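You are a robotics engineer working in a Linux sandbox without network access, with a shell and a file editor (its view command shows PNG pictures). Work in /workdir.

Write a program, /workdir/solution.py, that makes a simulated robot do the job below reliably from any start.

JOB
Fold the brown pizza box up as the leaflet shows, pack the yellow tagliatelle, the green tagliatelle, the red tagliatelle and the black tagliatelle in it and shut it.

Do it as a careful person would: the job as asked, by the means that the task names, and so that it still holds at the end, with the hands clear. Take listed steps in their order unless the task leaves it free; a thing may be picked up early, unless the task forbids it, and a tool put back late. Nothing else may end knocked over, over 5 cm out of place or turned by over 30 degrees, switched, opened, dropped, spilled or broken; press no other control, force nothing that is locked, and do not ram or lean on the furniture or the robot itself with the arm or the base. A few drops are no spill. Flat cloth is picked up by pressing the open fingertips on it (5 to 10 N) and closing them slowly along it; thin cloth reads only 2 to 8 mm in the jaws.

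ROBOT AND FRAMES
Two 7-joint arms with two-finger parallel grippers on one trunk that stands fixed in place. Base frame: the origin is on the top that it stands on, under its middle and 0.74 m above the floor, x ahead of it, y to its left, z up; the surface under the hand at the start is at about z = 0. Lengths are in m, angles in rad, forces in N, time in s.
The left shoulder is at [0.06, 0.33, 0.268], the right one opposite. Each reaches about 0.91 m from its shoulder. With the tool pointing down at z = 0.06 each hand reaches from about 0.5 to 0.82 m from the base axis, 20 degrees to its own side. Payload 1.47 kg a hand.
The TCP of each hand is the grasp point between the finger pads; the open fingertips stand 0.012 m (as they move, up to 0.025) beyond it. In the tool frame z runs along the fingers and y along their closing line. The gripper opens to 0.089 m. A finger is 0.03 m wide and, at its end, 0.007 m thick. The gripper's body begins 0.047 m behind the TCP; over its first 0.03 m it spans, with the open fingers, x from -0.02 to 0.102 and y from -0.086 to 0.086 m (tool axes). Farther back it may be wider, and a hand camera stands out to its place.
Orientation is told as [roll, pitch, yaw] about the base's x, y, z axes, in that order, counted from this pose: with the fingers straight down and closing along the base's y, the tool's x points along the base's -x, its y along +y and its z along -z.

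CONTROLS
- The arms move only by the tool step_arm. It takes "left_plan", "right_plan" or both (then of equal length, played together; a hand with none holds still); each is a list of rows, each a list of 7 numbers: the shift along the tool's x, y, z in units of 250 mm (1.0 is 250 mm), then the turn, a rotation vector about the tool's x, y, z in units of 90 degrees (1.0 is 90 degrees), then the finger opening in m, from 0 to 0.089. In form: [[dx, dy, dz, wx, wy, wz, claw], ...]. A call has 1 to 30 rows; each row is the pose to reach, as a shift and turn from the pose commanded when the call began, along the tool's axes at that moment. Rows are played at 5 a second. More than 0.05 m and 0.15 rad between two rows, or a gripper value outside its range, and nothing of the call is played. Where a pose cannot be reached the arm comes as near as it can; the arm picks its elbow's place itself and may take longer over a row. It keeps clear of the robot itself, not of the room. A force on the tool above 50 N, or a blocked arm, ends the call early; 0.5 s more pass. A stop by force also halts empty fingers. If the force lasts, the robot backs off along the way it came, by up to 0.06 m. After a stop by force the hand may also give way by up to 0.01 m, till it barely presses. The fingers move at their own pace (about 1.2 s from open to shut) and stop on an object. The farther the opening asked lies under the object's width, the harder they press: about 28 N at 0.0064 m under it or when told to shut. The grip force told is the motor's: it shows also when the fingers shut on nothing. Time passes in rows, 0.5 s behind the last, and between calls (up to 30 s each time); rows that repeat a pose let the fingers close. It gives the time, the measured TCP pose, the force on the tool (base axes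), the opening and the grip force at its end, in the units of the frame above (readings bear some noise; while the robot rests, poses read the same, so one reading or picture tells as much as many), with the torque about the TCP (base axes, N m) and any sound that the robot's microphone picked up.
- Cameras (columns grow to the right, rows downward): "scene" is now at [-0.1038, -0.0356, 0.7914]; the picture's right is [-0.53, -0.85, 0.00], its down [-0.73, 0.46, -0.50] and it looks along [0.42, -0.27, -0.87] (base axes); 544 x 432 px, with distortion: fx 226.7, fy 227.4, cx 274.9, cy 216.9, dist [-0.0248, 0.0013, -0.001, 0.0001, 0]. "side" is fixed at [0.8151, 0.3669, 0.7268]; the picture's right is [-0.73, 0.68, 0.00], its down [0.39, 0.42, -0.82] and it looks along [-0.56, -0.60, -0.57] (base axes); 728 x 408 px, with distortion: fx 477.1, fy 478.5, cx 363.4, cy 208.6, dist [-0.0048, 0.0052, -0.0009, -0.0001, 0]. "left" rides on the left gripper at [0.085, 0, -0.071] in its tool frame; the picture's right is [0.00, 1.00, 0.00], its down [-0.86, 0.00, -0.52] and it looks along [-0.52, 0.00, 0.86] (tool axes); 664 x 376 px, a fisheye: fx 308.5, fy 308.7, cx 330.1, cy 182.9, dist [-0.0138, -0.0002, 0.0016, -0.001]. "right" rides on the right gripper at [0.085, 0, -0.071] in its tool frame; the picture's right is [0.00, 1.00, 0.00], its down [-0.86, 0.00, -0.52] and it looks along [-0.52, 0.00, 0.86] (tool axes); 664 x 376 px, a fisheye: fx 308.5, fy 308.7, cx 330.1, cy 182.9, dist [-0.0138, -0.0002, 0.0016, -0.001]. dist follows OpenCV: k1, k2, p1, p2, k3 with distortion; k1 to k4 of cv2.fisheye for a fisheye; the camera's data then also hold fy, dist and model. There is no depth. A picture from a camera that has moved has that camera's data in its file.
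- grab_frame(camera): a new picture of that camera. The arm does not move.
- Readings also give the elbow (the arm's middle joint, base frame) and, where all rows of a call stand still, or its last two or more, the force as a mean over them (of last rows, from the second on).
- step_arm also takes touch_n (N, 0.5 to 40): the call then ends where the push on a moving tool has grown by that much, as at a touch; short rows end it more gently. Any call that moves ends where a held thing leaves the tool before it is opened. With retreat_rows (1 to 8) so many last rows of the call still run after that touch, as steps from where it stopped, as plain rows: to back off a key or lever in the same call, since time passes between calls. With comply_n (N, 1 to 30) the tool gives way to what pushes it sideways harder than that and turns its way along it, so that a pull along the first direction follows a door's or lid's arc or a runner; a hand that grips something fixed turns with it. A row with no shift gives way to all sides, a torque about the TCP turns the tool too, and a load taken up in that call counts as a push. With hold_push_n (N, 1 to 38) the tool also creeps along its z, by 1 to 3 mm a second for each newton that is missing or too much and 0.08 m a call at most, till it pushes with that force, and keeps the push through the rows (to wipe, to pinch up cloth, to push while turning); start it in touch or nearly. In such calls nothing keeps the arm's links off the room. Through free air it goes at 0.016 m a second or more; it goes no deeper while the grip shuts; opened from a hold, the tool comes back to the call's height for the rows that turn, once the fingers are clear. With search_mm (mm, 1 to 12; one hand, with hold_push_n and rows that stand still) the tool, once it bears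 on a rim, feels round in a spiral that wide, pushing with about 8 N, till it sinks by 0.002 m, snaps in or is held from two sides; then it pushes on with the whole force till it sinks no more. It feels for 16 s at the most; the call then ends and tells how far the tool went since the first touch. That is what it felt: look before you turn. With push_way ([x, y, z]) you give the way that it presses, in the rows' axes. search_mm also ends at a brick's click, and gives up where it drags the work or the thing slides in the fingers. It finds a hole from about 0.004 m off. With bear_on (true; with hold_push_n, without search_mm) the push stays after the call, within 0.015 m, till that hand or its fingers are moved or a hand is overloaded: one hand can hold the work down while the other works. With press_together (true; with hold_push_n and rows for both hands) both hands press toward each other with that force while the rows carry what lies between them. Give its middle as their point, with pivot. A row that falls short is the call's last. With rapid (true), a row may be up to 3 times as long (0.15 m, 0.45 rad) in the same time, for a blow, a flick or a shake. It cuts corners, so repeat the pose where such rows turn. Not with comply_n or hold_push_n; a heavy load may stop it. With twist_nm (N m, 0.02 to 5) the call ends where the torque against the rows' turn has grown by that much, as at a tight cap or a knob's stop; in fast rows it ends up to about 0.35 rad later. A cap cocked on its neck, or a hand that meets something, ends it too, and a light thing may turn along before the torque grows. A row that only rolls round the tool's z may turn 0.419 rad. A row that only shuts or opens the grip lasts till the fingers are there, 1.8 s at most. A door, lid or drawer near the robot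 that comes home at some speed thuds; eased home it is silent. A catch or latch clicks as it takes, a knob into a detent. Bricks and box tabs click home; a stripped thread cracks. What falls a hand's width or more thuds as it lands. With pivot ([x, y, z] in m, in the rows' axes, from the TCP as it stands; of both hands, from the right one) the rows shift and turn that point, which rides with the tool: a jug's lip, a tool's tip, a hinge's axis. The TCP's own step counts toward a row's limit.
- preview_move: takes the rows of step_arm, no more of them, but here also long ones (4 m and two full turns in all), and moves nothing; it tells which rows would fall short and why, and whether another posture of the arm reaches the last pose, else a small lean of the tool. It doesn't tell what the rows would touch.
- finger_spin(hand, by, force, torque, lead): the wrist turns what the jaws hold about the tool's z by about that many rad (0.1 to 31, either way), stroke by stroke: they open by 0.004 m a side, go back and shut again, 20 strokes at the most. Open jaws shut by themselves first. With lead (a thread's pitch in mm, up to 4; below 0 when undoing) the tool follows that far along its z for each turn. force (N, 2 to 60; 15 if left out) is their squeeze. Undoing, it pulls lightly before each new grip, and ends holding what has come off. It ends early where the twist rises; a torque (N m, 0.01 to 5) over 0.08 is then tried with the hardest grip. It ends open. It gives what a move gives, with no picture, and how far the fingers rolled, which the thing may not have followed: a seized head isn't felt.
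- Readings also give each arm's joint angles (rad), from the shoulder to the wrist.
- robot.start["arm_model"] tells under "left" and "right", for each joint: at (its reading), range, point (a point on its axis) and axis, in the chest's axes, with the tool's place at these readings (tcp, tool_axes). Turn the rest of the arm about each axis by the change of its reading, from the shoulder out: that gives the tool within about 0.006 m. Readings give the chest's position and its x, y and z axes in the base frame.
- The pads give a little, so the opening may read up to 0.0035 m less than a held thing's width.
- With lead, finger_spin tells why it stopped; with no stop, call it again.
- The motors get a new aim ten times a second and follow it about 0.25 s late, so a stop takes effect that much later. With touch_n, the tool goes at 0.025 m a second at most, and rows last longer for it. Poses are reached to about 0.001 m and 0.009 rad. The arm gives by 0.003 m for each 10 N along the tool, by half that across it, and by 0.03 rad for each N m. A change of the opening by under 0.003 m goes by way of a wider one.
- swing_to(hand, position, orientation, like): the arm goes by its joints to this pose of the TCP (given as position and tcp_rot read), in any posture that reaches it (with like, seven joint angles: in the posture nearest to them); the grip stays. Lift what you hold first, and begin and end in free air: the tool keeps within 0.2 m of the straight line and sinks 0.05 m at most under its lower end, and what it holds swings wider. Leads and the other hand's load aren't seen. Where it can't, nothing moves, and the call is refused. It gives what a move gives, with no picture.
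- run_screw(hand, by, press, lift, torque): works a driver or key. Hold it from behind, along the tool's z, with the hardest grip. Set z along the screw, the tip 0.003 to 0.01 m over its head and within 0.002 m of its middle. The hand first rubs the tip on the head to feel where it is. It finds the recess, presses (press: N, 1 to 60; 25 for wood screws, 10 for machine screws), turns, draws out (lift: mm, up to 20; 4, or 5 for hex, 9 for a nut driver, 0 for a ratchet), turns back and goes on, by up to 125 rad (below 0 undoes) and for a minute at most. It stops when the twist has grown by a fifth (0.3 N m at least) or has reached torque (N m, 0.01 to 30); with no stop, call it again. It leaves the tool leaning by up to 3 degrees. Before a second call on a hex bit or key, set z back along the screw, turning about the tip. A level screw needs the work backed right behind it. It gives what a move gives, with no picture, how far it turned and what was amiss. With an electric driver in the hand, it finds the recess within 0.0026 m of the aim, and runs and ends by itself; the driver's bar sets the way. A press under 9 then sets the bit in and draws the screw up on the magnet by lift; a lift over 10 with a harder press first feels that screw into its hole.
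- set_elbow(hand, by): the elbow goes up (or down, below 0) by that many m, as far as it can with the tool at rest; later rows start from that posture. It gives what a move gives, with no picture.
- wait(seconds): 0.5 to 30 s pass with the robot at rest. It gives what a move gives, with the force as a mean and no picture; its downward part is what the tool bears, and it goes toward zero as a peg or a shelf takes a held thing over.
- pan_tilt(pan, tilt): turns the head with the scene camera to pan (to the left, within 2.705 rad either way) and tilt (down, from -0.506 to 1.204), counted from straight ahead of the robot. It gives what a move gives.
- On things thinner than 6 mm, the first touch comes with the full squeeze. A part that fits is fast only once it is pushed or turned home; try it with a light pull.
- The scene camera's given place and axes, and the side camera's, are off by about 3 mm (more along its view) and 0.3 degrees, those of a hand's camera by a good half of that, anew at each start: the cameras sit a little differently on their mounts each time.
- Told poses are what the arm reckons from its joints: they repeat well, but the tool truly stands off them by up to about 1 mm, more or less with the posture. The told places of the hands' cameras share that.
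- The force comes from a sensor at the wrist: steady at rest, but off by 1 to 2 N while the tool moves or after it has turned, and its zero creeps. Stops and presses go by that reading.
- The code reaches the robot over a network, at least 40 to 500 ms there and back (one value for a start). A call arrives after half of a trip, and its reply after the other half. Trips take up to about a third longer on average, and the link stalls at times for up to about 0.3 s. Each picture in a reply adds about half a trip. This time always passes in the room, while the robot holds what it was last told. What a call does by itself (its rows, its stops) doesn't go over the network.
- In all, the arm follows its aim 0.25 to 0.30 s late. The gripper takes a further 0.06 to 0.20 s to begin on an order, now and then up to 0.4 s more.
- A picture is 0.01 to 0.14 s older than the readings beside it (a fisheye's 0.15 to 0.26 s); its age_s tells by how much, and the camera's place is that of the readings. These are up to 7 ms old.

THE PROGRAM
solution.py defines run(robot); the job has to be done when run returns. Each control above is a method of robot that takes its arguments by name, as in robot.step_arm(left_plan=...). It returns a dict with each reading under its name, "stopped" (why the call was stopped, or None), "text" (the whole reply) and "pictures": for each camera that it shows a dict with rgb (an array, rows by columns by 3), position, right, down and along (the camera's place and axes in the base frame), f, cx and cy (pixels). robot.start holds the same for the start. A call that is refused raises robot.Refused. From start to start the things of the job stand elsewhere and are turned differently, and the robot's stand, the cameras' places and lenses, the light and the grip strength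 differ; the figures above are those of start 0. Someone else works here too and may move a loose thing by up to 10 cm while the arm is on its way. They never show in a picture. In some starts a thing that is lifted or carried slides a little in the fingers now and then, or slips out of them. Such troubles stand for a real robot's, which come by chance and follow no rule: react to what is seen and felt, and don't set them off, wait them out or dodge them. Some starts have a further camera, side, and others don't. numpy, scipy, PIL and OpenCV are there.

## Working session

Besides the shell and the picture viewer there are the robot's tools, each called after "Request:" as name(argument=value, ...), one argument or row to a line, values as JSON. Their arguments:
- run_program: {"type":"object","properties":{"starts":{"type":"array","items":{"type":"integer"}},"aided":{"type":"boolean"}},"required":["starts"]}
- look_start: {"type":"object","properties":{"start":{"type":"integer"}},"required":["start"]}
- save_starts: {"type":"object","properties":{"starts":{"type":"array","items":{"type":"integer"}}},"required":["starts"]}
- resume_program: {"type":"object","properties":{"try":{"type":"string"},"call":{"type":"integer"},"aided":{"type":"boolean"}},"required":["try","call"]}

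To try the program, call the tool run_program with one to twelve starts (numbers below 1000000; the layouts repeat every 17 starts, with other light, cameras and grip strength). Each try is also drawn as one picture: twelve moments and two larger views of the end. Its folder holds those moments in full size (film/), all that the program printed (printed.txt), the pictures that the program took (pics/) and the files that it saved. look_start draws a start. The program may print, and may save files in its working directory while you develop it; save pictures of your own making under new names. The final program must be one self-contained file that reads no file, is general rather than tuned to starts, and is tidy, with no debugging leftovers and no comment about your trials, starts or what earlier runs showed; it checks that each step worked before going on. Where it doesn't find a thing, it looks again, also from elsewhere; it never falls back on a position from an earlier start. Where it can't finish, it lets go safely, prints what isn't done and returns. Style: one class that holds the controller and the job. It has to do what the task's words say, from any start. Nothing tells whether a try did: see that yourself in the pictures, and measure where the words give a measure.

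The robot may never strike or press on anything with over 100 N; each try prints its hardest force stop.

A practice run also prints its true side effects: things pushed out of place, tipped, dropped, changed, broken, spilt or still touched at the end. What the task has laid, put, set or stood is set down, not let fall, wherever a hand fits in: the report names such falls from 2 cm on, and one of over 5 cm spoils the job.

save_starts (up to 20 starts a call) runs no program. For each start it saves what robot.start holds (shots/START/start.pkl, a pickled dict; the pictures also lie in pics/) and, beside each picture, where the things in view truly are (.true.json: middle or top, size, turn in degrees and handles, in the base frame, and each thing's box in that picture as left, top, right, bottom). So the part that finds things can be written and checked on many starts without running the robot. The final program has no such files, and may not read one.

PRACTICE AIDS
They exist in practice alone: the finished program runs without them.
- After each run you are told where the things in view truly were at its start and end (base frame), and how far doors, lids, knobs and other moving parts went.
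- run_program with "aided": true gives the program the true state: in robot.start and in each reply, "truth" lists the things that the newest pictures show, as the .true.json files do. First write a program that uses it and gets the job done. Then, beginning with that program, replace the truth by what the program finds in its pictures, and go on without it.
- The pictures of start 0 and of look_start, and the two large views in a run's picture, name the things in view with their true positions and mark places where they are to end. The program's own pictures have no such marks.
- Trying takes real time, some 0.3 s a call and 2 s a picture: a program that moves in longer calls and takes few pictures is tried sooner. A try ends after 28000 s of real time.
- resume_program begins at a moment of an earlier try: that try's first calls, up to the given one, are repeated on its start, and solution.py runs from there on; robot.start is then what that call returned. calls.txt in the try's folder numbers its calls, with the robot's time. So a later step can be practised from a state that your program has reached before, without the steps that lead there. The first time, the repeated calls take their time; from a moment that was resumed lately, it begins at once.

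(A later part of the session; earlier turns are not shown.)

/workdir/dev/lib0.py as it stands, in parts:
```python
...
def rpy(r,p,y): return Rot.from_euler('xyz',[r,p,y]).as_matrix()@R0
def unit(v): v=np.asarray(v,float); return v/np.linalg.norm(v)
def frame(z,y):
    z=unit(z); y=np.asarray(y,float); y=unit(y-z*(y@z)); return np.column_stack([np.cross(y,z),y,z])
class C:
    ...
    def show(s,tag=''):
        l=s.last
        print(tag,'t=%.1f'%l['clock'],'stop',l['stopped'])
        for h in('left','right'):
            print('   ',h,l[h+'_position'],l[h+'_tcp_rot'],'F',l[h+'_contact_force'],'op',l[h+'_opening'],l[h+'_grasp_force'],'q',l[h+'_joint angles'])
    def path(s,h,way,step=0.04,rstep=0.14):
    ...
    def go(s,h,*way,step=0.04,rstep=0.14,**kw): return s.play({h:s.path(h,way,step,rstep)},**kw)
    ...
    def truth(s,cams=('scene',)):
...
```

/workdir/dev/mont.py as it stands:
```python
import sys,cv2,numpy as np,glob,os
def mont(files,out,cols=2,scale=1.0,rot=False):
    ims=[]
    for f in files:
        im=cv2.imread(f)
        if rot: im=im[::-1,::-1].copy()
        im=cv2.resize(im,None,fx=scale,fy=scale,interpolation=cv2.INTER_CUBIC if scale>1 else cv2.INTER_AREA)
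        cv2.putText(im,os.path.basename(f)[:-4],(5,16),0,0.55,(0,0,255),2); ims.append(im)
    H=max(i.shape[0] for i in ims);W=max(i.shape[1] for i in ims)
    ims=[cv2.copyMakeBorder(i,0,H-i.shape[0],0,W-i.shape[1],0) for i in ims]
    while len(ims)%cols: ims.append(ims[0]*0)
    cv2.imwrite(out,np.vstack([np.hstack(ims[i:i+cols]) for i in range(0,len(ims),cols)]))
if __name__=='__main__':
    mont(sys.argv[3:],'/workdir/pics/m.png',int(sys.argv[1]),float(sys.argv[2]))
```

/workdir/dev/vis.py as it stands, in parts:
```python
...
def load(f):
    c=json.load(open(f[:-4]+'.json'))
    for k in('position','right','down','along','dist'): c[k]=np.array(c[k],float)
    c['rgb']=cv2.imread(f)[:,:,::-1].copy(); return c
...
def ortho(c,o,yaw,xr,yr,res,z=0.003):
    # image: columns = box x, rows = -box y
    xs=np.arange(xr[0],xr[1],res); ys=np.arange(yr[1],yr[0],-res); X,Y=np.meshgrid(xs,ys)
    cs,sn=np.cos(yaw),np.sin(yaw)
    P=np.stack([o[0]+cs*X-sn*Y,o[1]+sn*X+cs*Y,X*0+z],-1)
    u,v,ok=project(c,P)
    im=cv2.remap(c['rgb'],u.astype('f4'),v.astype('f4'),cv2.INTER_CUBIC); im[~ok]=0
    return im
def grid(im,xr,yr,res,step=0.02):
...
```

```bash
cd /workdir; python3 -c "
import sys;sys.path.insert(0,'dev')
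from vis import *
xr=(-.4,1.0);yr=(-.95,.95);res=.0025
o=[]
for i,c in((1,'scene'),(6,'scene'),(3,'side'),(11,'scene'),(14,'side'),(4,'scene')):
    o.append(grid(ortho(load(f'shots/{i}/pics/000_{c}.png'),(0,0),0,xr,yr,res,0),xr,yr,res,0.1))
cv2.imwrite('pics/m.png',np.vstack([np.hstack(o[:3]),np.hstack(o[3:])])[:,:,::-1])
"
```

```text
(no output)
```

View /workdir/pics/m.png

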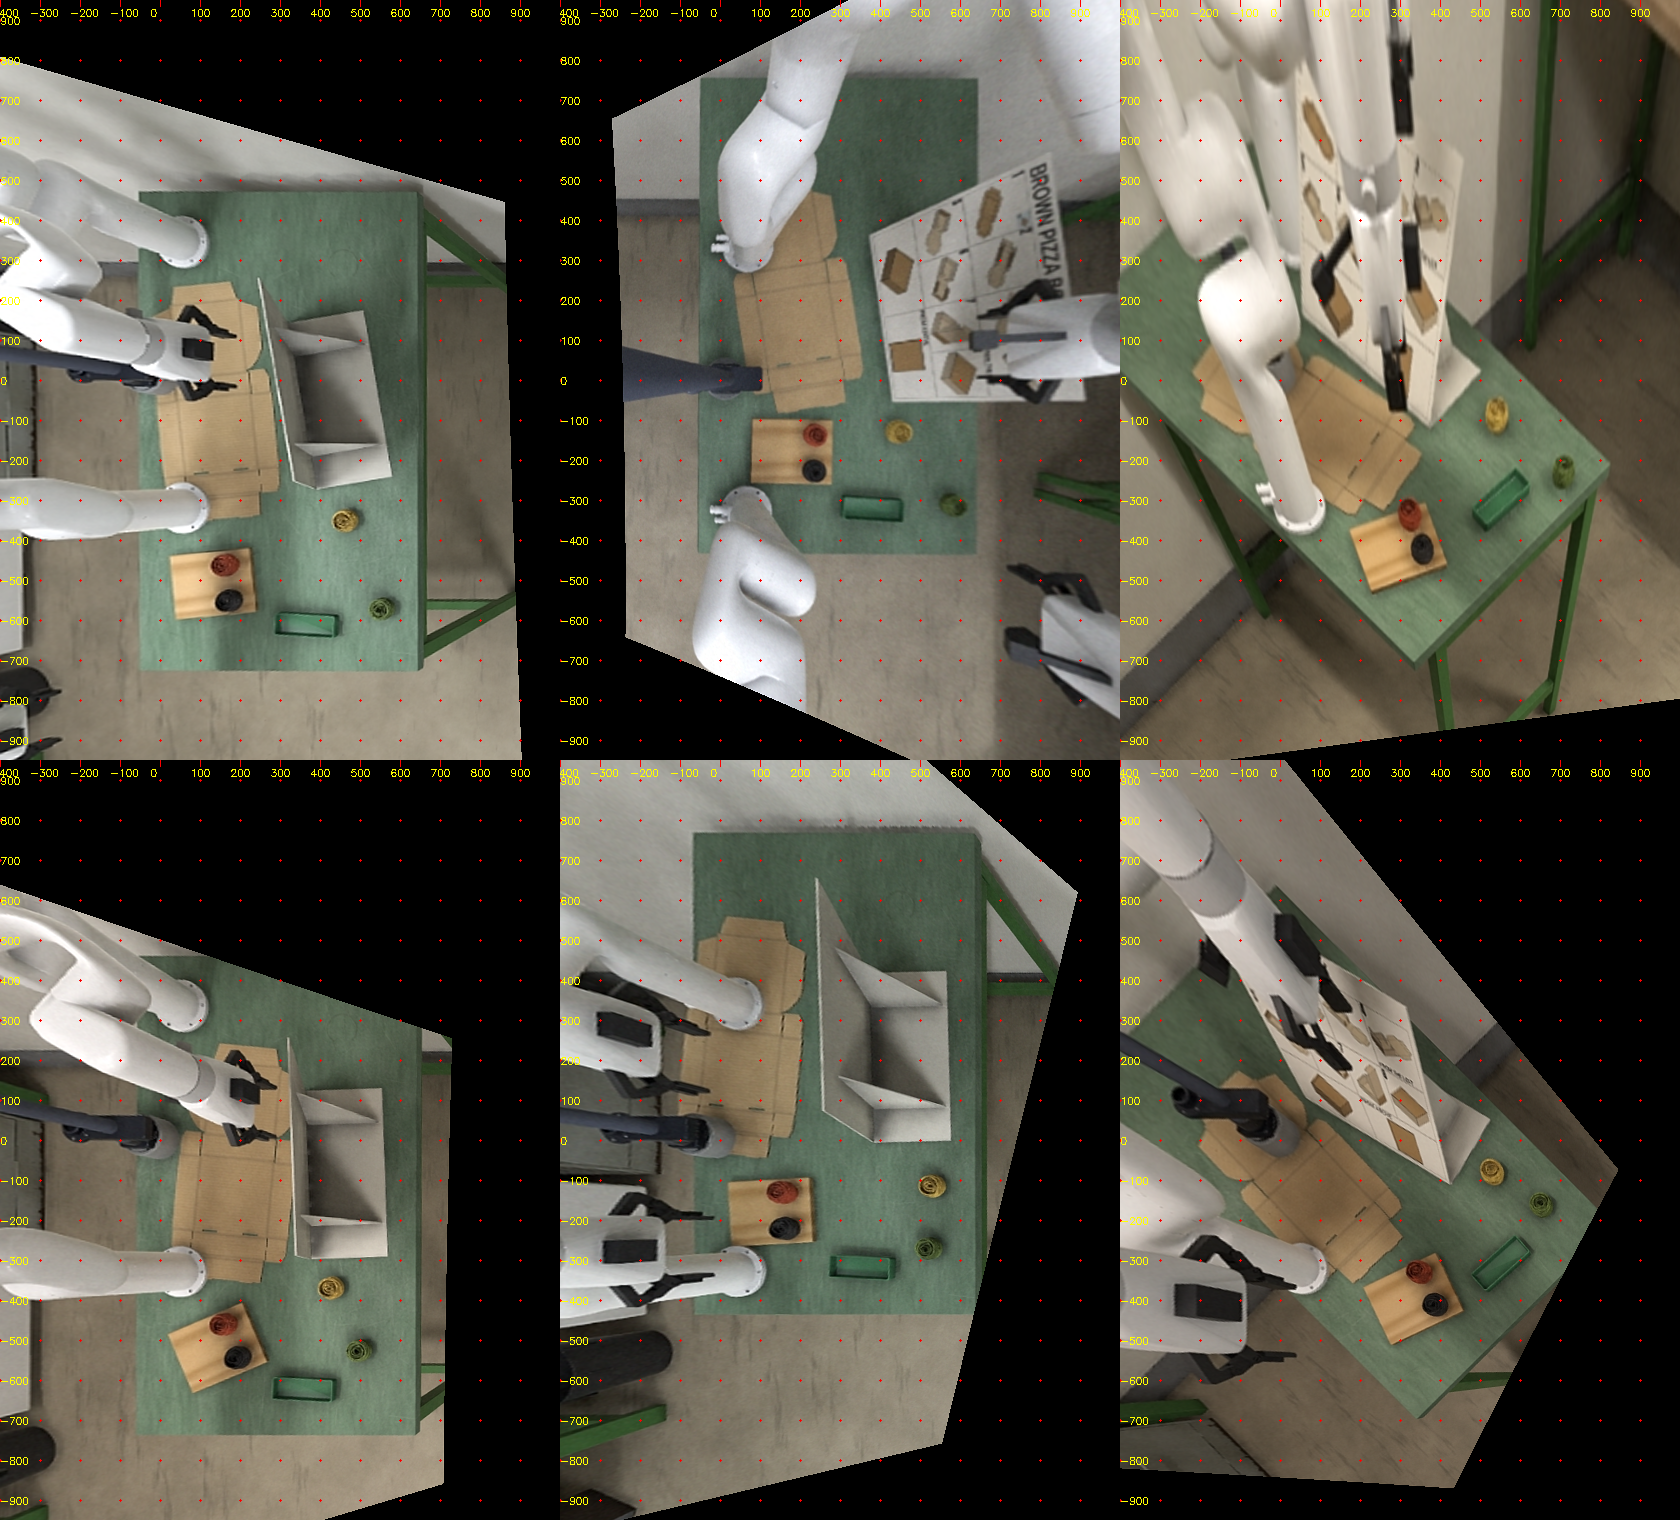

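```bash
cd /workdir; cat >> dev/lib0.py <<'EOF'
    def brief(s,h,tag='',B=None):
        l=s.last; p,R=s.pose(h); F=np.array(l[h+'_contact_force']); M=np.array(l[h+'_moment'])
        tr={t['name'][16:]:t for t in l.get('truth',[])}
        b=[t for t in l.get('truth',[]) if t['name']=='brown pizza box']
        print('%-10s t%.1f'%(tag,l['clock']),h[0],'err',np.round((p-s.cmd[h][0])*1000,1),'F',F,'M',M,'op',l[h+'_opening'],l[h+'_grasp_force'],'|',b and (b[0]['centre'],b[0]['yaw'],b[0]['tilt']),{k:t['now'] for k,t in tr.items() if abs(t.get('now',0))>0.5})
def tipz(w):
    qs=np.linspace(0,0.87,200); ws=2*(0.035+0.035465*np.cos(qs)-0.042039*np.sin(qs)-0.026)
    q=np.interp(w,ws[::-1],qs[::-1]); return 0.012+0.035465*np.sin(q)+0.042039*(np.cos(q)-1)
def rotax(a,t): return Rot.from_rotvec(unit(a)*t).as_matrix()
class Box:
    def __init__(s,truth):
        d={t['name']:t for t in truth}; b=d['brown pizza box']; s.o=np.array([*b['centre'][:2],0.]); s.yaw=np.radians(b['yaw'])
        if 'brown pizza box lid' in d and abs(d['brown pizza box lid']['now'])<60:
            v=np.array(d['brown pizza box lid']['pivot'])-s.o; s.yaw=np.arctan2(v[1],v[0])-np.pi/2
        s.R=rotax([0,0,1],s.yaw)
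    def P(s,*p): return s.o+s.R@np.array(p,float)
    def V(s,*p): return s.R@np.array(p,float)
EOF
cat > dev/e3.py <<'EOF'
def run(robot):
    c=C(robot); B=Box(robot.start['truth']); h='left'
    print(B.o,np.degrees(B.yaw))
    # observer
    c.go('right',([0.3,-0.6,0.3],rpy(0,0,0.8)),([0.27,-0.42,0.2],rpy(0,0,1.57)),([0.24,-0.36,0.06],rpy(0,-0.5,1.7))); c.show()
    out=B.V(1,0,0); ax=np.cross(out,[0,0,1.])   # turning about ax lifts the flap
    def pose(d,z,w,phi):
        R=rotax(ax,phi)@frame([0,0,-1],-out)
        return (B.P(0.0916-d,0,z)-R@np.array([0,w/2,tipz(w)]),R,w)
    p0=-0.04
    q=pose(0.006,0.05,0.066,p0)
    c.go(h,([0.3,-0.1,0.23],rpy(0,0,0.8),0.066),(q[0]+[0,0,0.08],q[1],0.066),pose(0.006,0.008,0.066,p0)); c.brief(h,'above')
    for z in(4,3,2,1,0,-1):
        c.go(h,pose(0.006,z/1000,0.066,p0)); c.brief(h,'z%d'%z)
    c.truth(['right','left','scene'])
    for w in(0.062,0.058,0.054):
        c.go(h,pose(0.006-(0.066-w)/4,-0.001,w,p0),(None,),(None,)); c.brief(h,'w%.3f'%w)
    c.truth(['right','left','scene'])
    for phi in(0.05,0.15,0.25,0.35,0.5):
        c.go(h,pose(0.003,-0.001,0.054,phi),step=0.003,rstep=0.04); c.brief(h,'phi%.2f'%phi)
        c.truth(['right'])
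    c.truth(['left','scene'])
    c.go(h,pose(0.003,-0.001,0.064,0.5),(None,),(None,)); c.brief(h,'open')
    c.truth(['right','left','scene'])
EOF
cat dev/lib0.py dev/e3.py > solution.py; cat > dev/last.sh <<'EOF'
#!/bin/bash
cd /workdir; R=$(ls -dt runs/* | head -1); echo $R; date; cat $R/printed.txt; ls $R/pics | grep png | tr '\n' ' '
EOF
chmod +x dev/last.sh
```

```text
(no output)
```

Request:
run_program(
  starts=[2],
  aided=true,
)

```text
start 2: the program ran to its end; ended at 32 s after 33 calls; force stops 0; side effects: tasting box is still touched; picture: runs/004_start2/film.png
truly, at the start (base frame, m): brown pizza box middle [0.11, -0.165, 0.002], turned 2.0 degrees; yellow tagliatelle middle [0.391, -0.491, 0.014], turned 91.0 degrees; brown pizza box inside top [0.11, -0.163, 0.003], turned 2.0 degrees; green tagliatelle middle [0.557, -0.528, 0.014], turned 1.0 degrees; red tagliatelle middle [0.14, -0.466, 0.026], turned 175.0 degrees; black tagliatelle middle [0.147, -0.554, 0.026], turned -145.0 degrees; leaflet middle [0.51, -0.165, 0.133], turned -94.0 degrees; brown pizza box right back ear middle [0.224, -0.038, 0.002], turned to 0.0 degrees (shut 90.0, open 0.0); brown pizza box right side middle [0.228, -0.161, 0.002], turned to 0.0 degrees (shut 90.0, open 0.0); pasta board middle [0.093, -0.514, 0.006], turned -85.0 degrees; brown pizza box right lid wing middle [0.21, 0.083, 0.002], turned to 0.0 degrees (shut 90.0, open 0.0); brown pizza box right front ear middle [0.232, -0.283, 0.002], turned to -0.0 degrees (shut 90.0, open 0.0); brown pizza box back wall middle [0.106, -0.041, 0.002], turned to -0.0 degrees (shut 90.0, open 0.0); crumb tray middle [0.37, -0.62, 0.01], turned -3.0 degrees; brown pizza box lid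 middle [0.102, 0.077, 0.002], turned to 0.0 degrees (shut 90.0, open 0.0)
truly, at the end (base frame, m): brown pizza box middle [0.116, -0.165, 0.002], turned 2.0 degrees; yellow tagliatelle middle [0.391, -0.491, 0.014], turned 91.0 degrees; brown pizza box inside top [0.116, -0.163, 0.003], turned 2.0 degrees; green tagliatelle middle [0.557, -0.528, 0.014], turned 1.0 degrees; red tagliatelle middle [0.14, -0.466, 0.026], turned 175.0 degrees; black tagliatelle middle [0.147, -0.554, 0.026], turned -145.0 degrees; brown pizza box right side middle [0.234, -0.16, 0.002], turned to 1.2 degrees (shut 90.0, open 0.0); brown pizza box right front ear middle [0.239, -0.283, 0.002], turned to -0.0 degrees (shut 90.0, open 0.0); brown pizza box right back ear middle [0.229, -0.038, 0.002], turned to 0.0 degrees (shut 90.0, open 0.0); brown pizza box inner wall middle [0.123, -0.347, 0.002], turned to -0.0 degrees (shut 90.0, open 0.0); brown pizza box wall top middle [0.122, -0.318, 0.002], turned to -0.0 degrees (shut 90.0, open 0.0); brown pizza box front wall middle [0.121, -0.288, 0.002], turned to 0.0 degrees (shut 90.0, open 0.0); brown pizza box back wall middle [0.111, -0.042, 0.002], turned to 0.0 degrees (shut 90.0, open 0.0); pasta board middle [0.093, -0.514, 0.006], turned -85.0 degrees; brown pizza box left side middle [-0.002, -0.17, 0.002], turned to -0.0 degrees (shut 90.0, open 0.0); brown pizza box right lid wing middle [0.214, 0.084, 0.002], turned to 0.0 degrees (shut 90.0, open 0.0)
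truly, parts that move: brown pizza box right back ear turns from 90 (shut) to 0 (open) degrees: 0 at the start, 0 to 0 on the way, 0 at the end; brown pizza box right side turns from 90 (shut) to 0 (open) degrees: 0 at the start, 0 to 1.2 on the way, 1.2 at the end; brown pizza box right lid wing turns from 90 (shut) to 0 (open) degrees: 0 at the start, 0 to 0 on the way, 0 at the end; brown pizza box right front ear turns from 90 (shut) to 0 (open) degrees: -0 at the start, -0 to -0 on the way, -0 at the end; brown pizza box back wall turns from 90 (shut) to 0 (open) degrees: -0 at the start, -0 to -0 on the way, 0 at the end; brown pizza box lid turns from 90 (shut) to 0 (open) degrees: 0 at the start, 0 to 0 on the way, 0 at the end; brown pizza box inner wall turns from 90 (shut) to 0 (open) degrees: -0 at the start, -0 to -0 on the way, -0 at the end; brown pizza box wall top turns from 90 (shut) to 0 (open) degrees: -0 at the start, -0 to -0 on the way, -0 at the end
is now the measured one
phi0.05    t22.2 l err [0. 0. 0.] F [1.  0.7 3.9] M [-0.01  0.04 -0.05] op 0.0544 0.0 | ([0.11, -0.165, 0.002], 2.0, 0) {'right side': 1.2}
   TRUTH ([0.11, -0.165, 0.002], 2.0, 0) {'right side': 1.2, 'right front ear': 0.0, 'right back ear': 0.0, 'inner wall': -0.0, 'wall top': -0.0, 'front wall': 0.0, 'back wall': 0.0, 'left side': -0.0, 'right lid wing': 0.0}
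phi0.15    t23.8 l err [-1.7 -2.1  3.1] F [-2.2  0.2  6.3] M [-0.05  0.17  0.03] op 0.0552 2.1 | ([0.111, -0.165, 0.002], 2.0, 0) {'right side': 1.2}
   TRUTH ([0.111, -0.165, 0.002], 2.0, 0) {'right side': 1.2, 'right front ear': 0.0, 'right back ear': 0.0, 'inner wall': -0.0, 'wall top': -0.0, 'front wall': 0.0, 'back wall': 0.0, 'left side': -0.0, 'right lid wing': 0.0}
phi0.25    t25.5 l err [-2.6 -2.3  2.4] F [-2.7 -0.4  5. ] M [-0.08  0.11  0.02] op 0.0552 1.4 | ([0.112, -0.166, 0.002], 2.0, 0) {'right side': 1.2}
   TRUTH ([0.112, -0.166, 0.002], 2.0, 0) {'right side': 1.2, 'right front ear': -0.0, 'right back ear': 0.0, 'inner wall': -0.0, 'wall top': -0.0, 'front wall': 0.0, 'back wall': 0.0, 'left side': -0.0, 'right lid wing': 0.0}
phi0.35    t27.2 l err [-1.7 -1.1  1.2] F [-1.7 -1.2  3.2] M [-0.1   0.02  0.04] op 0.0552 0.8 | ([0.114, -0.165, 0.002], 2.0, 0) {'right side': 1.2}
   TRUTH ([0.114, -0.165, 0.002], 2.0, 0) {'right side': 1.2, 'right front ear': -0.0, 'right back ear': 0.0, 'inner wall': -0.0, 'wall top': -0.0, 'front wall': 0.0, 'back wall': 0.0, 'left side': -0.0, 'right lid wing': 0.0}
phi0.50    t29.1 l err [-1.1 -0.4  0.4] F [-1.2  0.   2.3] M [-0.07 -0.05  0.01] op 0.0552 0.0 | ([0.115, -0.165, 0.002], 2.0, 0) {'right side': 1.2}
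   TRUTH ([0.115, -0.165, 0.002], 2.0, 0) {'right side': 1.2, 'right front ear': -0.0, 'right back ear': 0.0, 'inner wall': -0.0, 'wall top': -0.0, 'front wall': 0.0, 'back wall': 0.0, 'left side': -0.0, 'right lid wing': 0.0}
   TRUTH ([0.115, -0.165, 0.002], 2.0, 0) {'right side': 1.2, 'right front ear': -0.0, 'right back ear': 0.0, 'inner wall': -0.0, 'wall top': -0.0, 'front wall': 0.0, 'back wall': 0.0, 'left side': -0.0, 'right lid wing': 0.0}
open       t31.3 l err [-0.5 -0.2 -0.1] F [-0.9 -1.3  1.8] M [-0.09 -0.06  0.  ] op 0.0651 0.3 | ([0.116, -0.165, 0.002], 2.0, 0) {'right side': 1.2}
   TRUTH ([0.116, -0.165, 0.002], 2.0, 0) {'right side': 1.2, 'right front ear': -0.0, 'right back ear': 0.0, 'inner wall': -0.0, 'wall top': -0.0, 'front wall': 0.0, 'back wall': 0.0, 'left side': -0.0, 'right lid wing': 0.0}
```

```bash
cd /workdir; dev/last.sh; R=$(ls -dt runs/* | head -1); python3 dev/mont.py 3 0.9 $(ls $R/pics/*right.png | tail -n +2) $(ls $R/pics/*left.png | tail -n +2)
```

```text
runs/004_start2
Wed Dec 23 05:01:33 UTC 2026
[ 0.11  -0.165  0.   ] 1.9091524329963774
 t=4.1 stop None
    left [0.4575, -0.071, 0.2339] [0.0, -0.002, -0.002] F [-0.2, 0.1, 0.0] op 0.0888 0.0 q [0.614, 0.321, 0.208, 1.618, -0.072, 1.208, -2.306]
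    right [0.2389, -0.3596, 0.0598] [0.0, -0.502, 1.704] F [-0.2, -0.6, 0.5] op 0.0888 0.0 q [-0.656, -0.414, 0.103, 2.993, 0.515, 0.97, 0.485]
above      t8.3 l err [-0.3 -0.1 -0.4] F [-0.4  0.1 -0.6] M [-0.11 -0.04  0.  ] op 0.0659 0.1 | ([0.11, -0.165, 0.002], 2.0, 0) {}
z4         t9.2 l err [-0.2 -0.1  0.1] F [-0.2 -0.4 -0.5] M [-0.04  0.    0.  ] op 0.0659 0.0 | ([0.11, -0.165, 0.002], 2.0, 0) {}
z3         t10.2 l err [ 0.2 -0.7  0.1] F [-0.5  0.  -0.4] M [-0.1  -0.05 -0.01] op 0.0659 0.0 | ([0.11, -0.165, 0.002], 2.0, 0) {}
z2         t11.2 l err [ 0.2 -0.9  0.9] F [-0.6 -0.1  1.5] M [-0.04 -0.07  0.  ] op 0.0659 0.3 | ([0.11, -0.165, 0.002], 2.0, 0) {}
z1         t12.2 l err [ 0.4 -0.9  1.7] F [-1.   1.3  4.3] M [-0.04 -0.06 -0.01] op 0.0664 0.8 | ([0.11, -0.165, 0.002], 2.0, 0) {}
z0         t13.1 l err [ 0.6 -0.7  2.7] F [-1.2  2.7  6.2] M [-0.06 -0.02 -0.02] op 0.0668 1.6 | ([0.11, -0.165, 0.002], 2.0, 0) {}
z-1        t14.0 l err [ 0.5 -0.7  3.8] F [-0.5  0.9  5.9] M [ 0.   -0.01 -0.01] op 0.0668 1.2 | ([0.11, -0.165, 0.002], 2.0, 0) {}
   TRUTH ([0.11, -0.165, 0.002], 2.0, 0) {'right side': 0.0, 'right front ear': 0.0, 'right back ear': 0.0, 'inner wall': -0.0, 'wall top': -0.0, 'front wall': 0.0, 'back wall': 0.0, 'left side': 0.0, 'right lid wing': 0.0}
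w0.062     t16.3 l err [ 0.7 -0.9  3.4] F [-0.3  1.5  5.8] M [-0.03  0.01 -0.02] op 0.0628 3.0 | ([0.11, -0.165, 0.002], 2.0, 0) {}
w0.058     t17.7 l err [ 0.8 -1.1  3.6] F [-0.4  0.7  5.6] M [-0.03  0.04  0.  ] op 0.0588 2.5 | ([0.111, -0.165, 0.002], 2.0, 0) {}
w0.054     t19.6 l err [ 1.5 -1.4  3.5] F [1.5 1.  6. ] M [-0.05  0.13 -0.07] op 0.0552 2.8 | ([0.11, -0.165, 0.002], 2.0, 0) {}
   TRUTH ([0.11, -0.165, 0.002], 2.0, 0) {'right side': 0.1, 'right front ear': 0.0, 'right back ear': 0.0, 'inner wall': -0.0, 'wall top': -0.0, 'front wall': 0.0, 'back wall': 0.0, 'left side': -0.0, 'right lid wing': 0.0}
   NOTE ['stopped in row 3 (left hand): the held thing left the tool; the commanded pose is now the measured one']
STOPPED stopped in row 3 (left hand): the held thing left the tool; the commanded pose is now the measured one
phi0.05    t22.2 l err [0. 0. 0.] F [1.  0.7 3.9] M [-0.01  0.04 -0.05] op 0.0544 0.0 | ([0.11, -0.165, 0.002], 2.0, 0) {'right side': 1.2}
   TRUTH ([0.11, -0.165, 0.002], 2.0, 0) {'right side': 1.2, 'right front ear': 0.0, 'right back ear': 0.0, 'inner wall': -0.0, 'wall top': -0.0, 'front wall': 0.0, 'back wall': 0.0, 'left side': -0.0, 'right lid wing': 0.0}
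phi0.15    t23.8 l err [-1.7 -2.1  3.1] F [-2.2  0.2  6.3] M [-0.05  0.17  0.03] op 0.0552 2.1 | ([0.111, -0.165, 0.002], 2.0, 0) {'right side': 1.2}
   TRUTH ([0.111, -0.165, 0.002], 2.0, 0) {'right side': 1.2, 'right front ear': 0.0, 'right back ear': 0.0, 'inner wall': -0.0, 'wall top': -0.0, 'front wall': 0.0, 'back wall': 0.0, 'left side': -0.0, 'right lid wing': 0.0}
phi0.25    t25.5 l err [-2.6 -2.3  2.4] F [-2.7 -0.4  5. ] M [-0.08  0.11  0.02] op 0.0552 1.4 | ([0.112, -0.166, 0.002], 2.0, 0) {'right side': 1.2}
   TRUTH ([0.112, -0.166, 0.002], 2.0, 0) {'right side': 1.2, 'right front ear': -0.0, 'right back ear': 0.0, 'inner wall': -0.0, 'wall top': -0.0, 'front wall': 0.0, 'back wall': 0.0, 'left side': -0.0, 'right lid wing': 0.0}
phi0.35    t27.2 l err [-1.7 -1.1  1.2] F [-1.7 -1.2  3.2] M [-0.1   0.02  0.04] op 0.0552 0.8 | ([0.114, -0.165, 0.002], 2.0, 0) {'right side': 1.2}
   TRUTH ([0.114, -0.165, 0.002], 2.0, 0) {'right side': 1.2, 'right front ear': -0.0, 'right back ear': 0.0, 'inner wall': -0.0, 'wall top': -0.0, 'front wall': 0.0, 'back wall': 0.0, 'left side': -0.0, 'right lid wing': 0.0}
phi0.50    t29.1 l err [-1.1 -0.4  0.4] F [-1.2  0.   2.3] M [-0.07 -0.05  0.01] op 0.0552 0.0 | ([0.115, -0.165, 0.002], 2.0, 0) {'right side': 1.2}
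   TRUTH ([0.115, -0.165, 0.002], 2.0, 0) {'right side': 1.2, 'right front ear': -0.0, 'right back ear': 0.0, 'inner wall': -0.0, 'wall top': -0.0, 'front wall': 0.0, 'back wall': 0.0, 'left side': -0.0, 'right lid wing': 0.0}
   TRUTH ([0.115, -0.165, 0.002], 2.0, 0) {'right side': 1.2, 'right front ear': -0.0, 'right back ear': 0.0, 'inner wall': -0.0, 'wall top': -0.0, 'front wall': 0.0, 'back wall': 0.0, 'left side': -0.0, 'right lid wing': 0.0}
open       t31.3 l err [-0.5 -0.2 -0.1] F [-0.9 -1.3  1.8] M [-0.09 -0.06  0.  ] op 0.0651 0.3 | ([0.116, -0.165, 0.002], 2.0, 0) {'right side': 1.2}
   TRUTH ([0.116, -0.165, 0.002], 2.0, 0) {'right side': 1.2, 'right front ear': -0.0, 'right back ear': 0.0, 'inner wall': -0.0, 'wall top': -0.0, 'front wall': 0.0, 'back wall': 0.0, 'left side': -0.0, 'right lid wing': 0.0}
000_left.png 000_right.png 000_scene.png 000_side.png 011_right.png 012_left.png 013_scene.png 017_right.png 018_left.png 020_scene.png 022_right.png 024_right.png 027_right.png 029_right.png 031_right.png 032_left.png 033_scene.png 035_right.png 036_left.png 037_scene.png 
```

View /workdir/pics/m.png

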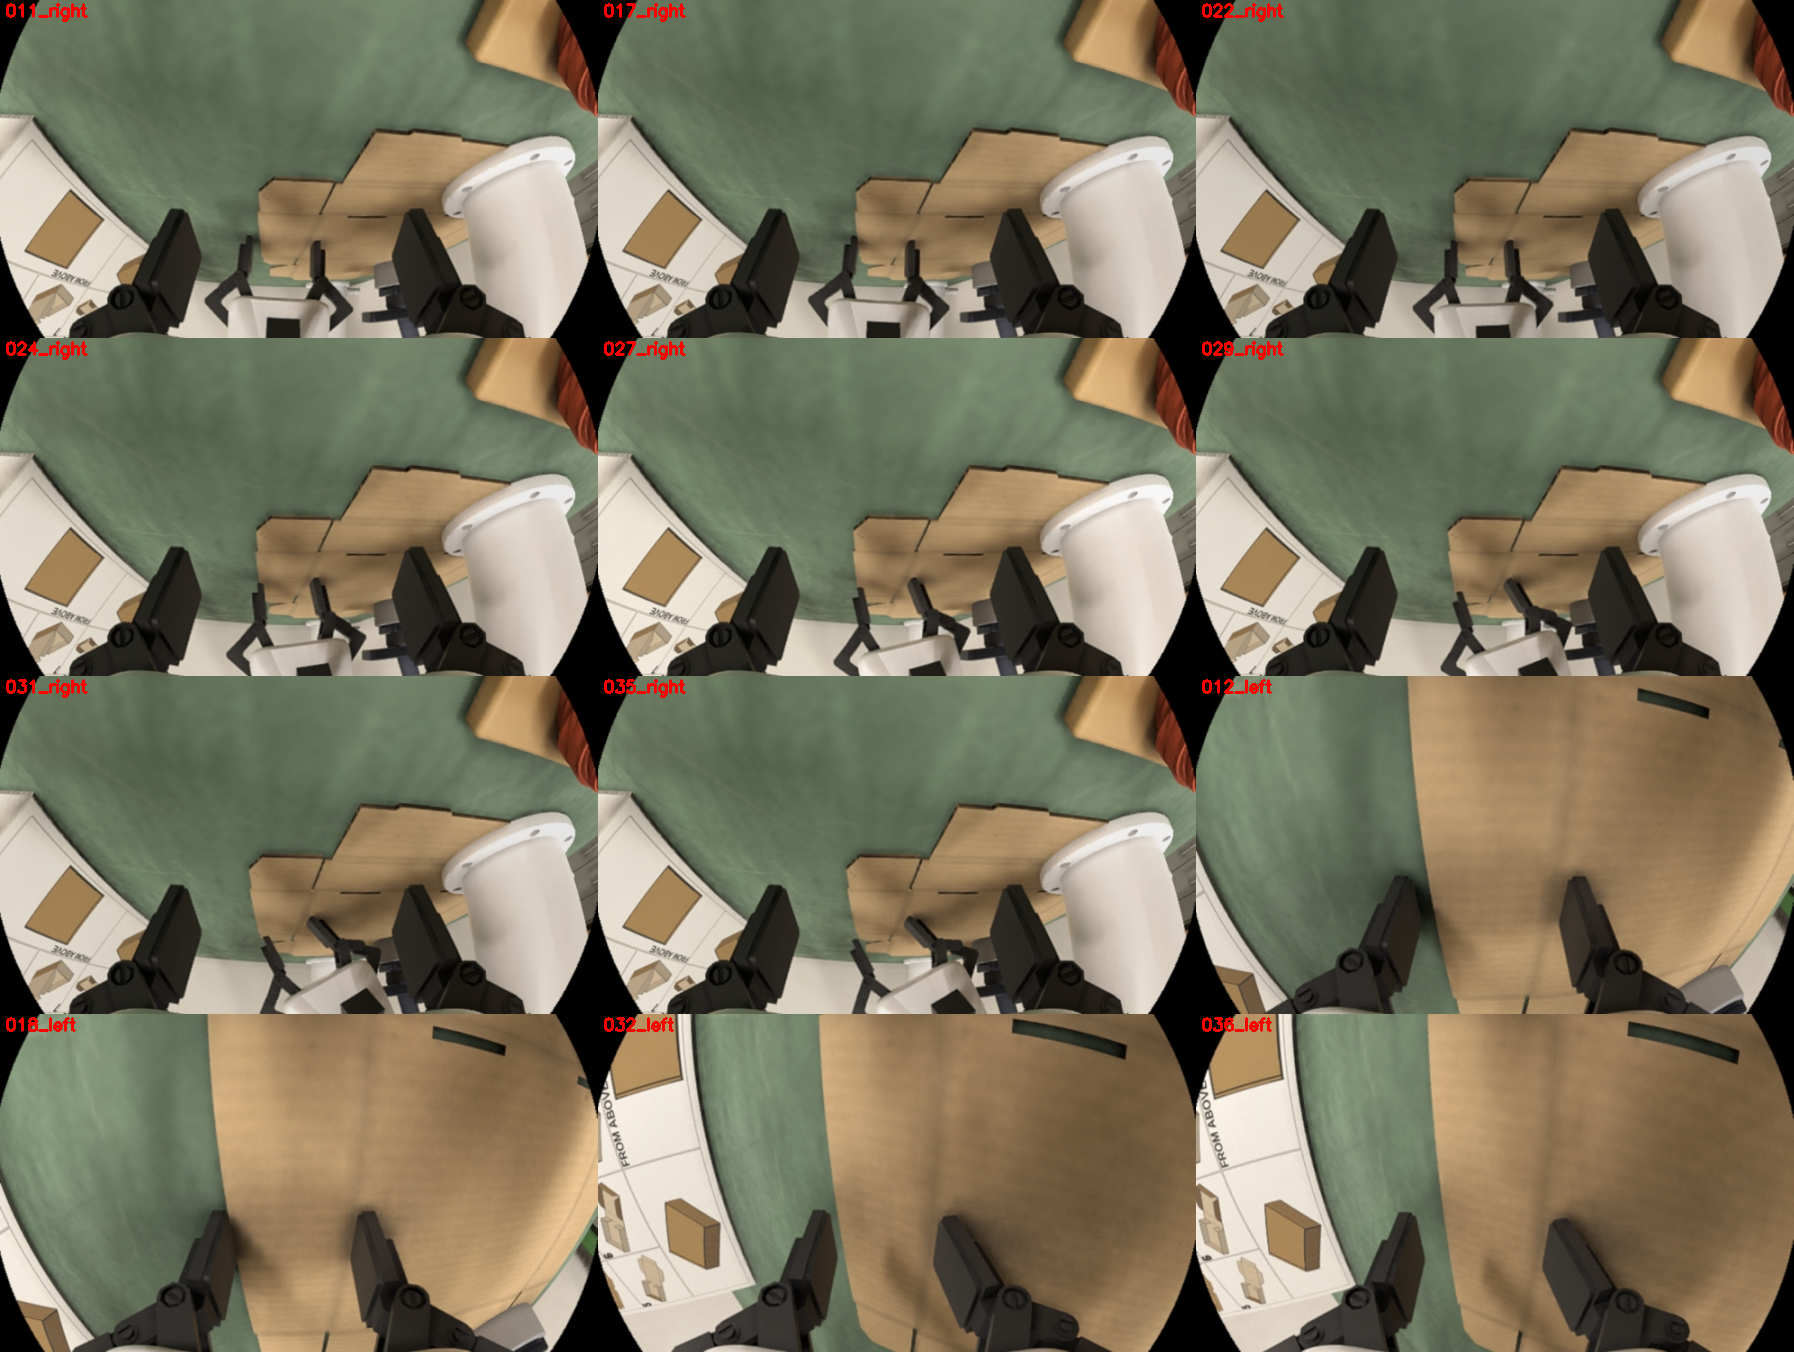

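```bash
cd /workdir; cat > dev/e3.py <<'EOF'
def run(robot):
    c=C(robot); B=Box(robot.start['truth']); h='left'
    c.go('right',([0.3,-0.6,0.3],rpy(0,0,0.8)),([0.27,-0.42,0.2],rpy(0,0,1.57)),([0.24,-0.36,0.06],rpy(0,-0.5,1.7)))
    out=B.V(1,0,0); ax=np.cross(out,[0,0,1.])   # turning about ax lifts the flap
    def pose(d,z,w,phi):
        R=rotax(ax,phi)@frame([0,0,-1],-out)
        return (B.P(0.0916-d,0,z)-R@np.array([0,w/2,tipz(w)]),R,w)
    p0=-0.035
    q=pose(0.006,0.05,0.066,p0)
    c.go(h,([0.3,-0.1,0.23],rpy(0,0,0.8),0.066),(q[0]+[0,0,0.08],q[1],0.066),pose(0.006,0.008,0.066,p0)); c.brief(h,'above')
    for z in(2,0,-2,-4,-6,-8):
        c.go(h,pose(0.006,z/1000,0.066,p0)); c.brief(h,'z%d'%z)
    c.last=robot.wait(seconds=2); c.brief(h,'wait')
    c.go(h,pose(0.006,0.008,0.066,p0)); c.brief(h,'up')
    c.go(h,pose(0.006,-0.004,0.066,p0),step=0.003); c.brief(h,'down')
    c.last=robot.wait(seconds=2); c.brief(h,'wait')
    c.go(h,pose(0.006,0.004,0.066,p0)); c.brief(h,'up')
    c.go(h,*[(None,)]*8,hold_push_n=22); c.brief(h,'hold')
    c.last=robot.wait(seconds=2); c.brief(h,'wait')
    c.go(h,*[(None,)]*3); c.brief(h,'still')
    print(c.last['text'])
EOF
cat dev/lib0.py dev/e3.py > solution.py
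```

```text
(no output)
```

Request:
run_program(
  starts=[2],
  aided=true,
)

```text
start 2: the program ran to its end; ended at 30 s after 16 calls; force stops 0; side effects: tasting box is still touched; picture: runs/005_start2/film.png
truly, at the start (base frame, m): brown pizza box middle [0.11, -0.165, 0.002], turned 2.0 degrees; yellow tagliatelle middle [0.391, -0.491, 0.014], turned 91.0 degrees; brown pizza box inside top [0.11, -0.163, 0.003], turned 2.0 degrees; green tagliatelle middle [0.557, -0.528, 0.014], turned 1.0 degrees; red tagliatelle middle [0.14, -0.466, 0.026], turned 175.0 degrees; black tagliatelle middle [0.147, -0.554, 0.026], turned -145.0 degrees; leaflet middle [0.51, -0.165, 0.133], turned -94.0 degrees; brown pizza box right back ear middle [0.224, -0.038, 0.002], turned to 0.0 degrees (shut 90.0, open 0.0); brown pizza box right side middle [0.228, -0.161, 0.002], turned to 0.0 degrees (shut 90.0, open 0.0); pasta board middle [0.093, -0.514, 0.006], turned -85.0 degrees; brown pizza box right lid wing middle [0.21, 0.083, 0.002], turned to 0.0 degrees (shut 90.0, open 0.0); brown pizza box right front ear middle [0.232, -0.283, 0.002], turned to -0.0 degrees (shut 90.0, open 0.0); brown pizza box back wall middle [0.106, -0.041, 0.002], turned to -0.0 degrees (shut 90.0, open 0.0); crumb tray middle [0.37, -0.62, 0.01], turned -3.0 degrees; brown pizza box lid middle [0.102, 0.077, 0.002], turned to 0.0 degrees (shut 90.0, open 0.0)
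truly, at the end (base frame, m): brown pizza box middle [0.113, -0.168, 0.002], turned 2.0 degrees; yellow tagliatelle middle [0.391, -0.491, 0.014], turned 91.0 degrees; brown pizza box inside top [0.113, -0.167, 0.003], turned 2.0 degrees; green tagliatelle middle [0.557, -0.528, 0.014], turned 1.0 degrees; red tagliatelle middle [0.14, -0.466, 0.026], turned 175.0 degrees; black tagliatelle middle [0.147, -0.554, 0.026], turned -145.0 degrees; brown pizza box right side middle [0.231, -0.164, 0.002], turned to 0.1 degrees (shut 90.0, open 0.0); brown pizza box right front ear middle [0.235, -0.287, 0.002], turned to 0.0 degrees (shut 90.0, open 0.0); brown pizza box right back ear middle [0.227, -0.042, 0.002], turned to 0.1 degrees (shut 90.0, open 0.0); brown pizza box inner wall middle [0.12, -0.351, 0.002], turned to -0.0 degrees (shut 90.0, open 0.0); brown pizza box wall top middle [0.119, -0.321, 0.002], turned to -0.0 degrees (shut 90.0, open 0.0); brown pizza box front wall middle [0.118, -0.292, 0.002], turned to 0.0 degrees (shut 90.0, open 0.0); brown pizza box back wall middle [0.109, -0.045, 0.002], turned to 0.0 degrees (shut 90.0, open 0.0); pasta board middle [0.093, -0.514, 0.006], turned -85.0 degrees; brown pizza box left side middle [-0.005, -0.172, 0.002], turned to -0.0 degrees (shut 90.0, open 0.0); brown pizza box right lid wing middle [0.213, 0.08, 0.002], turned to 0.0 degrees (shut 90.0, open 0.0)
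truly, parts that move: brown pizza box right back ear turns from 90 (shut) to 0 (open) degrees: 0 at the start, 0 to 0.1 on the way, 0.1 at the end; brown pizza box right side turns from 90 (shut) to 0 (open) degrees: 0 at the start, 0 to 0.1 on the way, 0.1 at the end; brown pizza box right lid wing turns from 90 (shut) to 0 (open) degrees: 0 at the start, 0 to 0 on the way, 0 at the end; brown pizza box right front ear turns from 90 (shut) to 0 (open) degrees: -0 at the start, -0 to -0 on the way, 0 at the end; brown pizza box back wall turns from 90 (shut) to 0 (open) degrees: -0 at the start, -0 to -0 on the way, 0 at the end; brown pizza box lid turns from 90 (shut) to 0 (open) degrees: 0 at the start, 0 to 0 on the way, 0 at the end; brown pizza box inner wall turns from 90 (shut) to 0 (open) degrees: -0 at the start, -0 to -0 on the way, -0 at the end; brown pizza box wall top turns from 90 (shut) to 0 (open) degrees: -0 at the start, -0 to -0 on the way, -0 at the end
1 -0.01] op 0.0664 1.0 | ([0.11, -0.165, 0.002], 2.0, 0) {}
z-2        t11.2 l err [ 0.4 -0.7  4.3] F [-1.1  3.3  8.6] M [ 0.05  0.04 -0.03] op 0.0672 2.4 | ([0.11, -0.165, 0.002], 2.0, 0) {}
z-4        t12.2 l err [ 0.6 -0.9  5.8] F [-1.8  5.5 12. ] M [ 0.06  0.08 -0.03] op 0.068 4.5 | ([0.11, -0.165, 0.002], 2.0, 0) {}
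z-6        t13.8 l err [ 0.7 -0.9  7.6] F [-1.6  5.5 14.5] M [ 0.1   0.11 -0.01] op 0.0689 5.3 | ([0.11, -0.165, 0.002], 2.0, 0) {}
z-8        t14.8 l err [ 1.  -0.7  9.3] F [-2.1  7.3 18.2] M [ 0.14  0.2  -0.02] op 0.0699 7.2 | ([0.11, -0.165, 0.002], 2.0, 0) {}
wait       t17.5 l err [ 1.1 -0.9  9.3] F [-2.2  7.3 18.4] M [ 0.11  0.22 -0.02] op 0.0699 7.7 | ([0.11, -0.165, 0.002], 2.0, 0) {}
up         t18.4 l err [ 0.5 -0.2 -0.6] F [-0.3 -0.1 -0.6] M [-0.09 -0.03  0.  ] op 0.0659 0.1 | ([0.11, -0.165, 0.002], 2.0, 0) {}
down       t20.0 l err [ 0.9 -0.9  6. ] F [-1.3  4.6 11.2] M [ 0.06  0.07 -0.03] op 0.068 3.4 | ([0.11, -0.166, 0.002], 2.0, 0) {}
wait       t22.7 l err [ 1. -1.  6.] F [-1.5  5.  11.9] M [ 0.08  0.08 -0.02] op 0.068 4.5 | ([0.11, -0.166, 0.002], 2.0, 0) {}
up         t23.7 l err [ 0.3 -0.4  0.3] F [-0.4  0.  -0.5] M [-0.1  -0.04 -0.01] op 0.0659 0.1 | ([0.11, -0.165, 0.002], 2.0, 0) {}
hold       t26.1 l err [ 1.2 -3.  -4. ] F [-2.   6.8 21.2] M [0.17 0.03 0.05] op 0.072 9.7 | ([0.113, -0.168, 0.002], 2.0, 0) {}
wait       t28.8 l err [ 1.3 -3.1 -4.1] F [-1.6  6.7 21. ] M [0.15 0.06 0.07] op 0.072 9.9 | ([0.113, -0.168, 0.002], 2.0, 0) {}
still      t30.1 l err [ 1.3 -3.2 -4.1] F [-1.5  6.6 20.9] M [0.14 0.06 0.07] op 0.072 9.9 | ([0.113, -0.168, 0.002], 2.0, 0) {}
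clock: 30.1
left_position: [0.2305, -0.1642, 0.0182]
left_tcp_rot: [0.028, 0.003, 1.608]
left_contact_force: [-1.5, 6.6, 20.9]
left_mean force: [-1.55, 6.69, 20.91]
left_moment: [0.14, 0.06, 0.07]
left_opening: 0.072
left_grasp_force: 9.9
left_joint angles: [1.014, 0.513, 0.223, 2.023, -0.136, 0.627, -0.215]
left_elbow: [0.1498, 0.164, 0.4979]
right_position: [0.2389, -0.36, 0.0598]
right_tcp_rot: [0.002, -0.497, 1.7]
right_contact_force: [0.1, -0.8, 0.4]
right_mean force: [0.2, -0.7, 0.34]
right_moment: [-0.02, -0.05, 0.02]
right_opening: 0.0888
right_grasp_force: 0.0
right_joint angles: [-0.656, -0.419, 0.103, 2.997, 0.513, 0.967, 0.492]
right_elbow: [0.0071, -0.282, 0.5571]
left joints allow a turn about the tool's z of: [3.491, -4.014]
chest position: [-0.0001, -0.0001, 0.2681]
chest axes: [[1.0, 0.0, 0.0002], [0.0, 1.0, -0.0001], [-0.0002, 0.0001, 1.0]]
```

```bash
cd /workdir; dev/last.sh
```

```text
runs/005_start2
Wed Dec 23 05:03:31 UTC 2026
above      t8.3 l err [ 0.6 -0.3 -0.5] F [-0.2 -0.2 -0.7] M [-0.06 -0.02  0.  ] op 0.0659 0.1 | ([0.11, -0.165, 0.002], 2.0, 0) {}
z2         t9.2 l err [ 0.3 -0.7  0.8] F [-0.5  0.   1.4] M [-0.05 -0.01 -0.03] op 0.0659 0.2 | ([0.11, -0.165, 0.002], 2.0, 0) {}
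z0         t10.2 l err [ 0.3 -0.6  2.7] F [ 0.1 -0.2  3.4] M [-0.07  0.01 -0.01] op 0.0664 1.0 | ([0.11, -0.165, 0.002], 2.0, 0) {}
z-2        t11.2 l err [ 0.4 -0.7  4.3] F [-1.1  3.3  8.6] M [ 0.05  0.04 -0.03] op 0.0672 2.4 | ([0.11, -0.165, 0.002], 2.0, 0) {}
z-4        t12.2 l err [ 0.6 -0.9  5.8] F [-1.8  5.5 12. ] M [ 0.06  0.08 -0.03] op 0.068 4.5 | ([0.11, -0.165, 0.002], 2.0, 0) {}
z-6        t13.8 l err [ 0.7 -0.9  7.6] F [-1.6  5.5 14.5] M [ 0.1   0.11 -0.01] op 0.0689 5.3 | ([0.11, -0.165, 0.002], 2.0, 0) {}
z-8        t14.8 l err [ 1.  -0.7  9.3] F [-2.1  7.3 18.2] M [ 0.14  0.2  -0.02] op 0.0699 7.2 | ([0.11, -0.165, 0.002], 2.0, 0) {}
wait       t17.5 l err [ 1.1 -0.9  9.3] F [-2.2  7.3 18.4] M [ 0.11  0.22 -0.02] op 0.0699 7.7 | ([0.11, -0.165, 0.002], 2.0, 0) {}
up         t18.4 l err [ 0.5 -0.2 -0.6] F [-0.3 -0.1 -0.6] M [-0.09 -0.03  0.  ] op 0.0659 0.1 | ([0.11, -0.165, 0.002], 2.0, 0) {}
down       t20.0 l err [ 0.9 -0.9  6. ] F [-1.3  4.6 11.2] M [ 0.06  0.07 -0.03] op 0.068 3.4 | ([0.11, -0.166, 0.002], 2.0, 0) {}
wait       t22.7 l err [ 1. -1.  6.] F [-1.5  5.  11.9] M [ 0.08  0.08 -0.02] op 0.068 4.5 | ([0.11, -0.166, 0.002], 2.0, 0) {}
up         t23.7 l err [ 0.3 -0.4  0.3] F [-0.4  0.  -0.5] M [-0.1  -0.04 -0.01] op 0.0659 0.1 | ([0.11, -0.165, 0.002], 2.0, 0) {}
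hold       t26.1 l err [ 1.2 -3.  -4. ] F [-2.   6.8 21.2] M [0.17 0.03 0.05] op 0.072 9.7 | ([0.113, -0.168, 0.002], 2.0, 0) {}
wait       t28.8 l err [ 1.3 -3.1 -4.1] F [-1.6  6.7 21. ] M [0.15 0.06 0.07] op 0.072 9.9 | ([0.113, -0.168, 0.002], 2.0, 0) {}
still      t30.1 l err [ 1.3 -3.2 -4.1] F [-1.5  6.6 20.9] M [0.14 0.06 0.07] op 0.072 9.9 | ([0.113, -0.168, 0.002], 2.0, 0) {}
clock: 30.1
left_position: [0.2305, -0.1642, 0.0182]
left_tcp_rot: [0.028, 0.003, 1.608]
left_contact_force: [-1.5, 6.6, 20.9]
left_mean force: [-1.55, 6.69, 20.91]
left_moment: [0.14, 0.06, 0.07]
left_opening: 0.072
left_grasp_force: 9.9
left_joint angles: [1.014, 0.513, 0.223, 2.023, -0.136, 0.627, -0.215]
left_elbow: [0.1498, 0.164, 0.4979]
right_position: [0.2389, -0.36, 0.0598]
right_tcp_rot: [0.002, -0.497, 1.7]
right_contact_force: [0.1, -0.8, 0.4]
right_mean force: [0.2, -0.7, 0.34]
right_moment: [-0.02, -0.05, 0.02]
right_opening: 0.0888
right_grasp_force: 0.0
right_joint angles: [-0.656, -0.419, 0.103, 2.997, 0.513, 0.967, 0.492]
right_elbow: [0.0071, -0.282, 0.5571]
left joints allow a turn about the tool's z of: [3.491, -4.014]
chest position: [-0.0001, -0.0001, 0.2681]
chest axes: [[1.0, 0.0, 0.0002], [0.0, 1.0, -0.0001], [-0.0002, 0.0001, 1.0]]
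000_left.png 000_right.png 000_scene.png 000_side.png 
```

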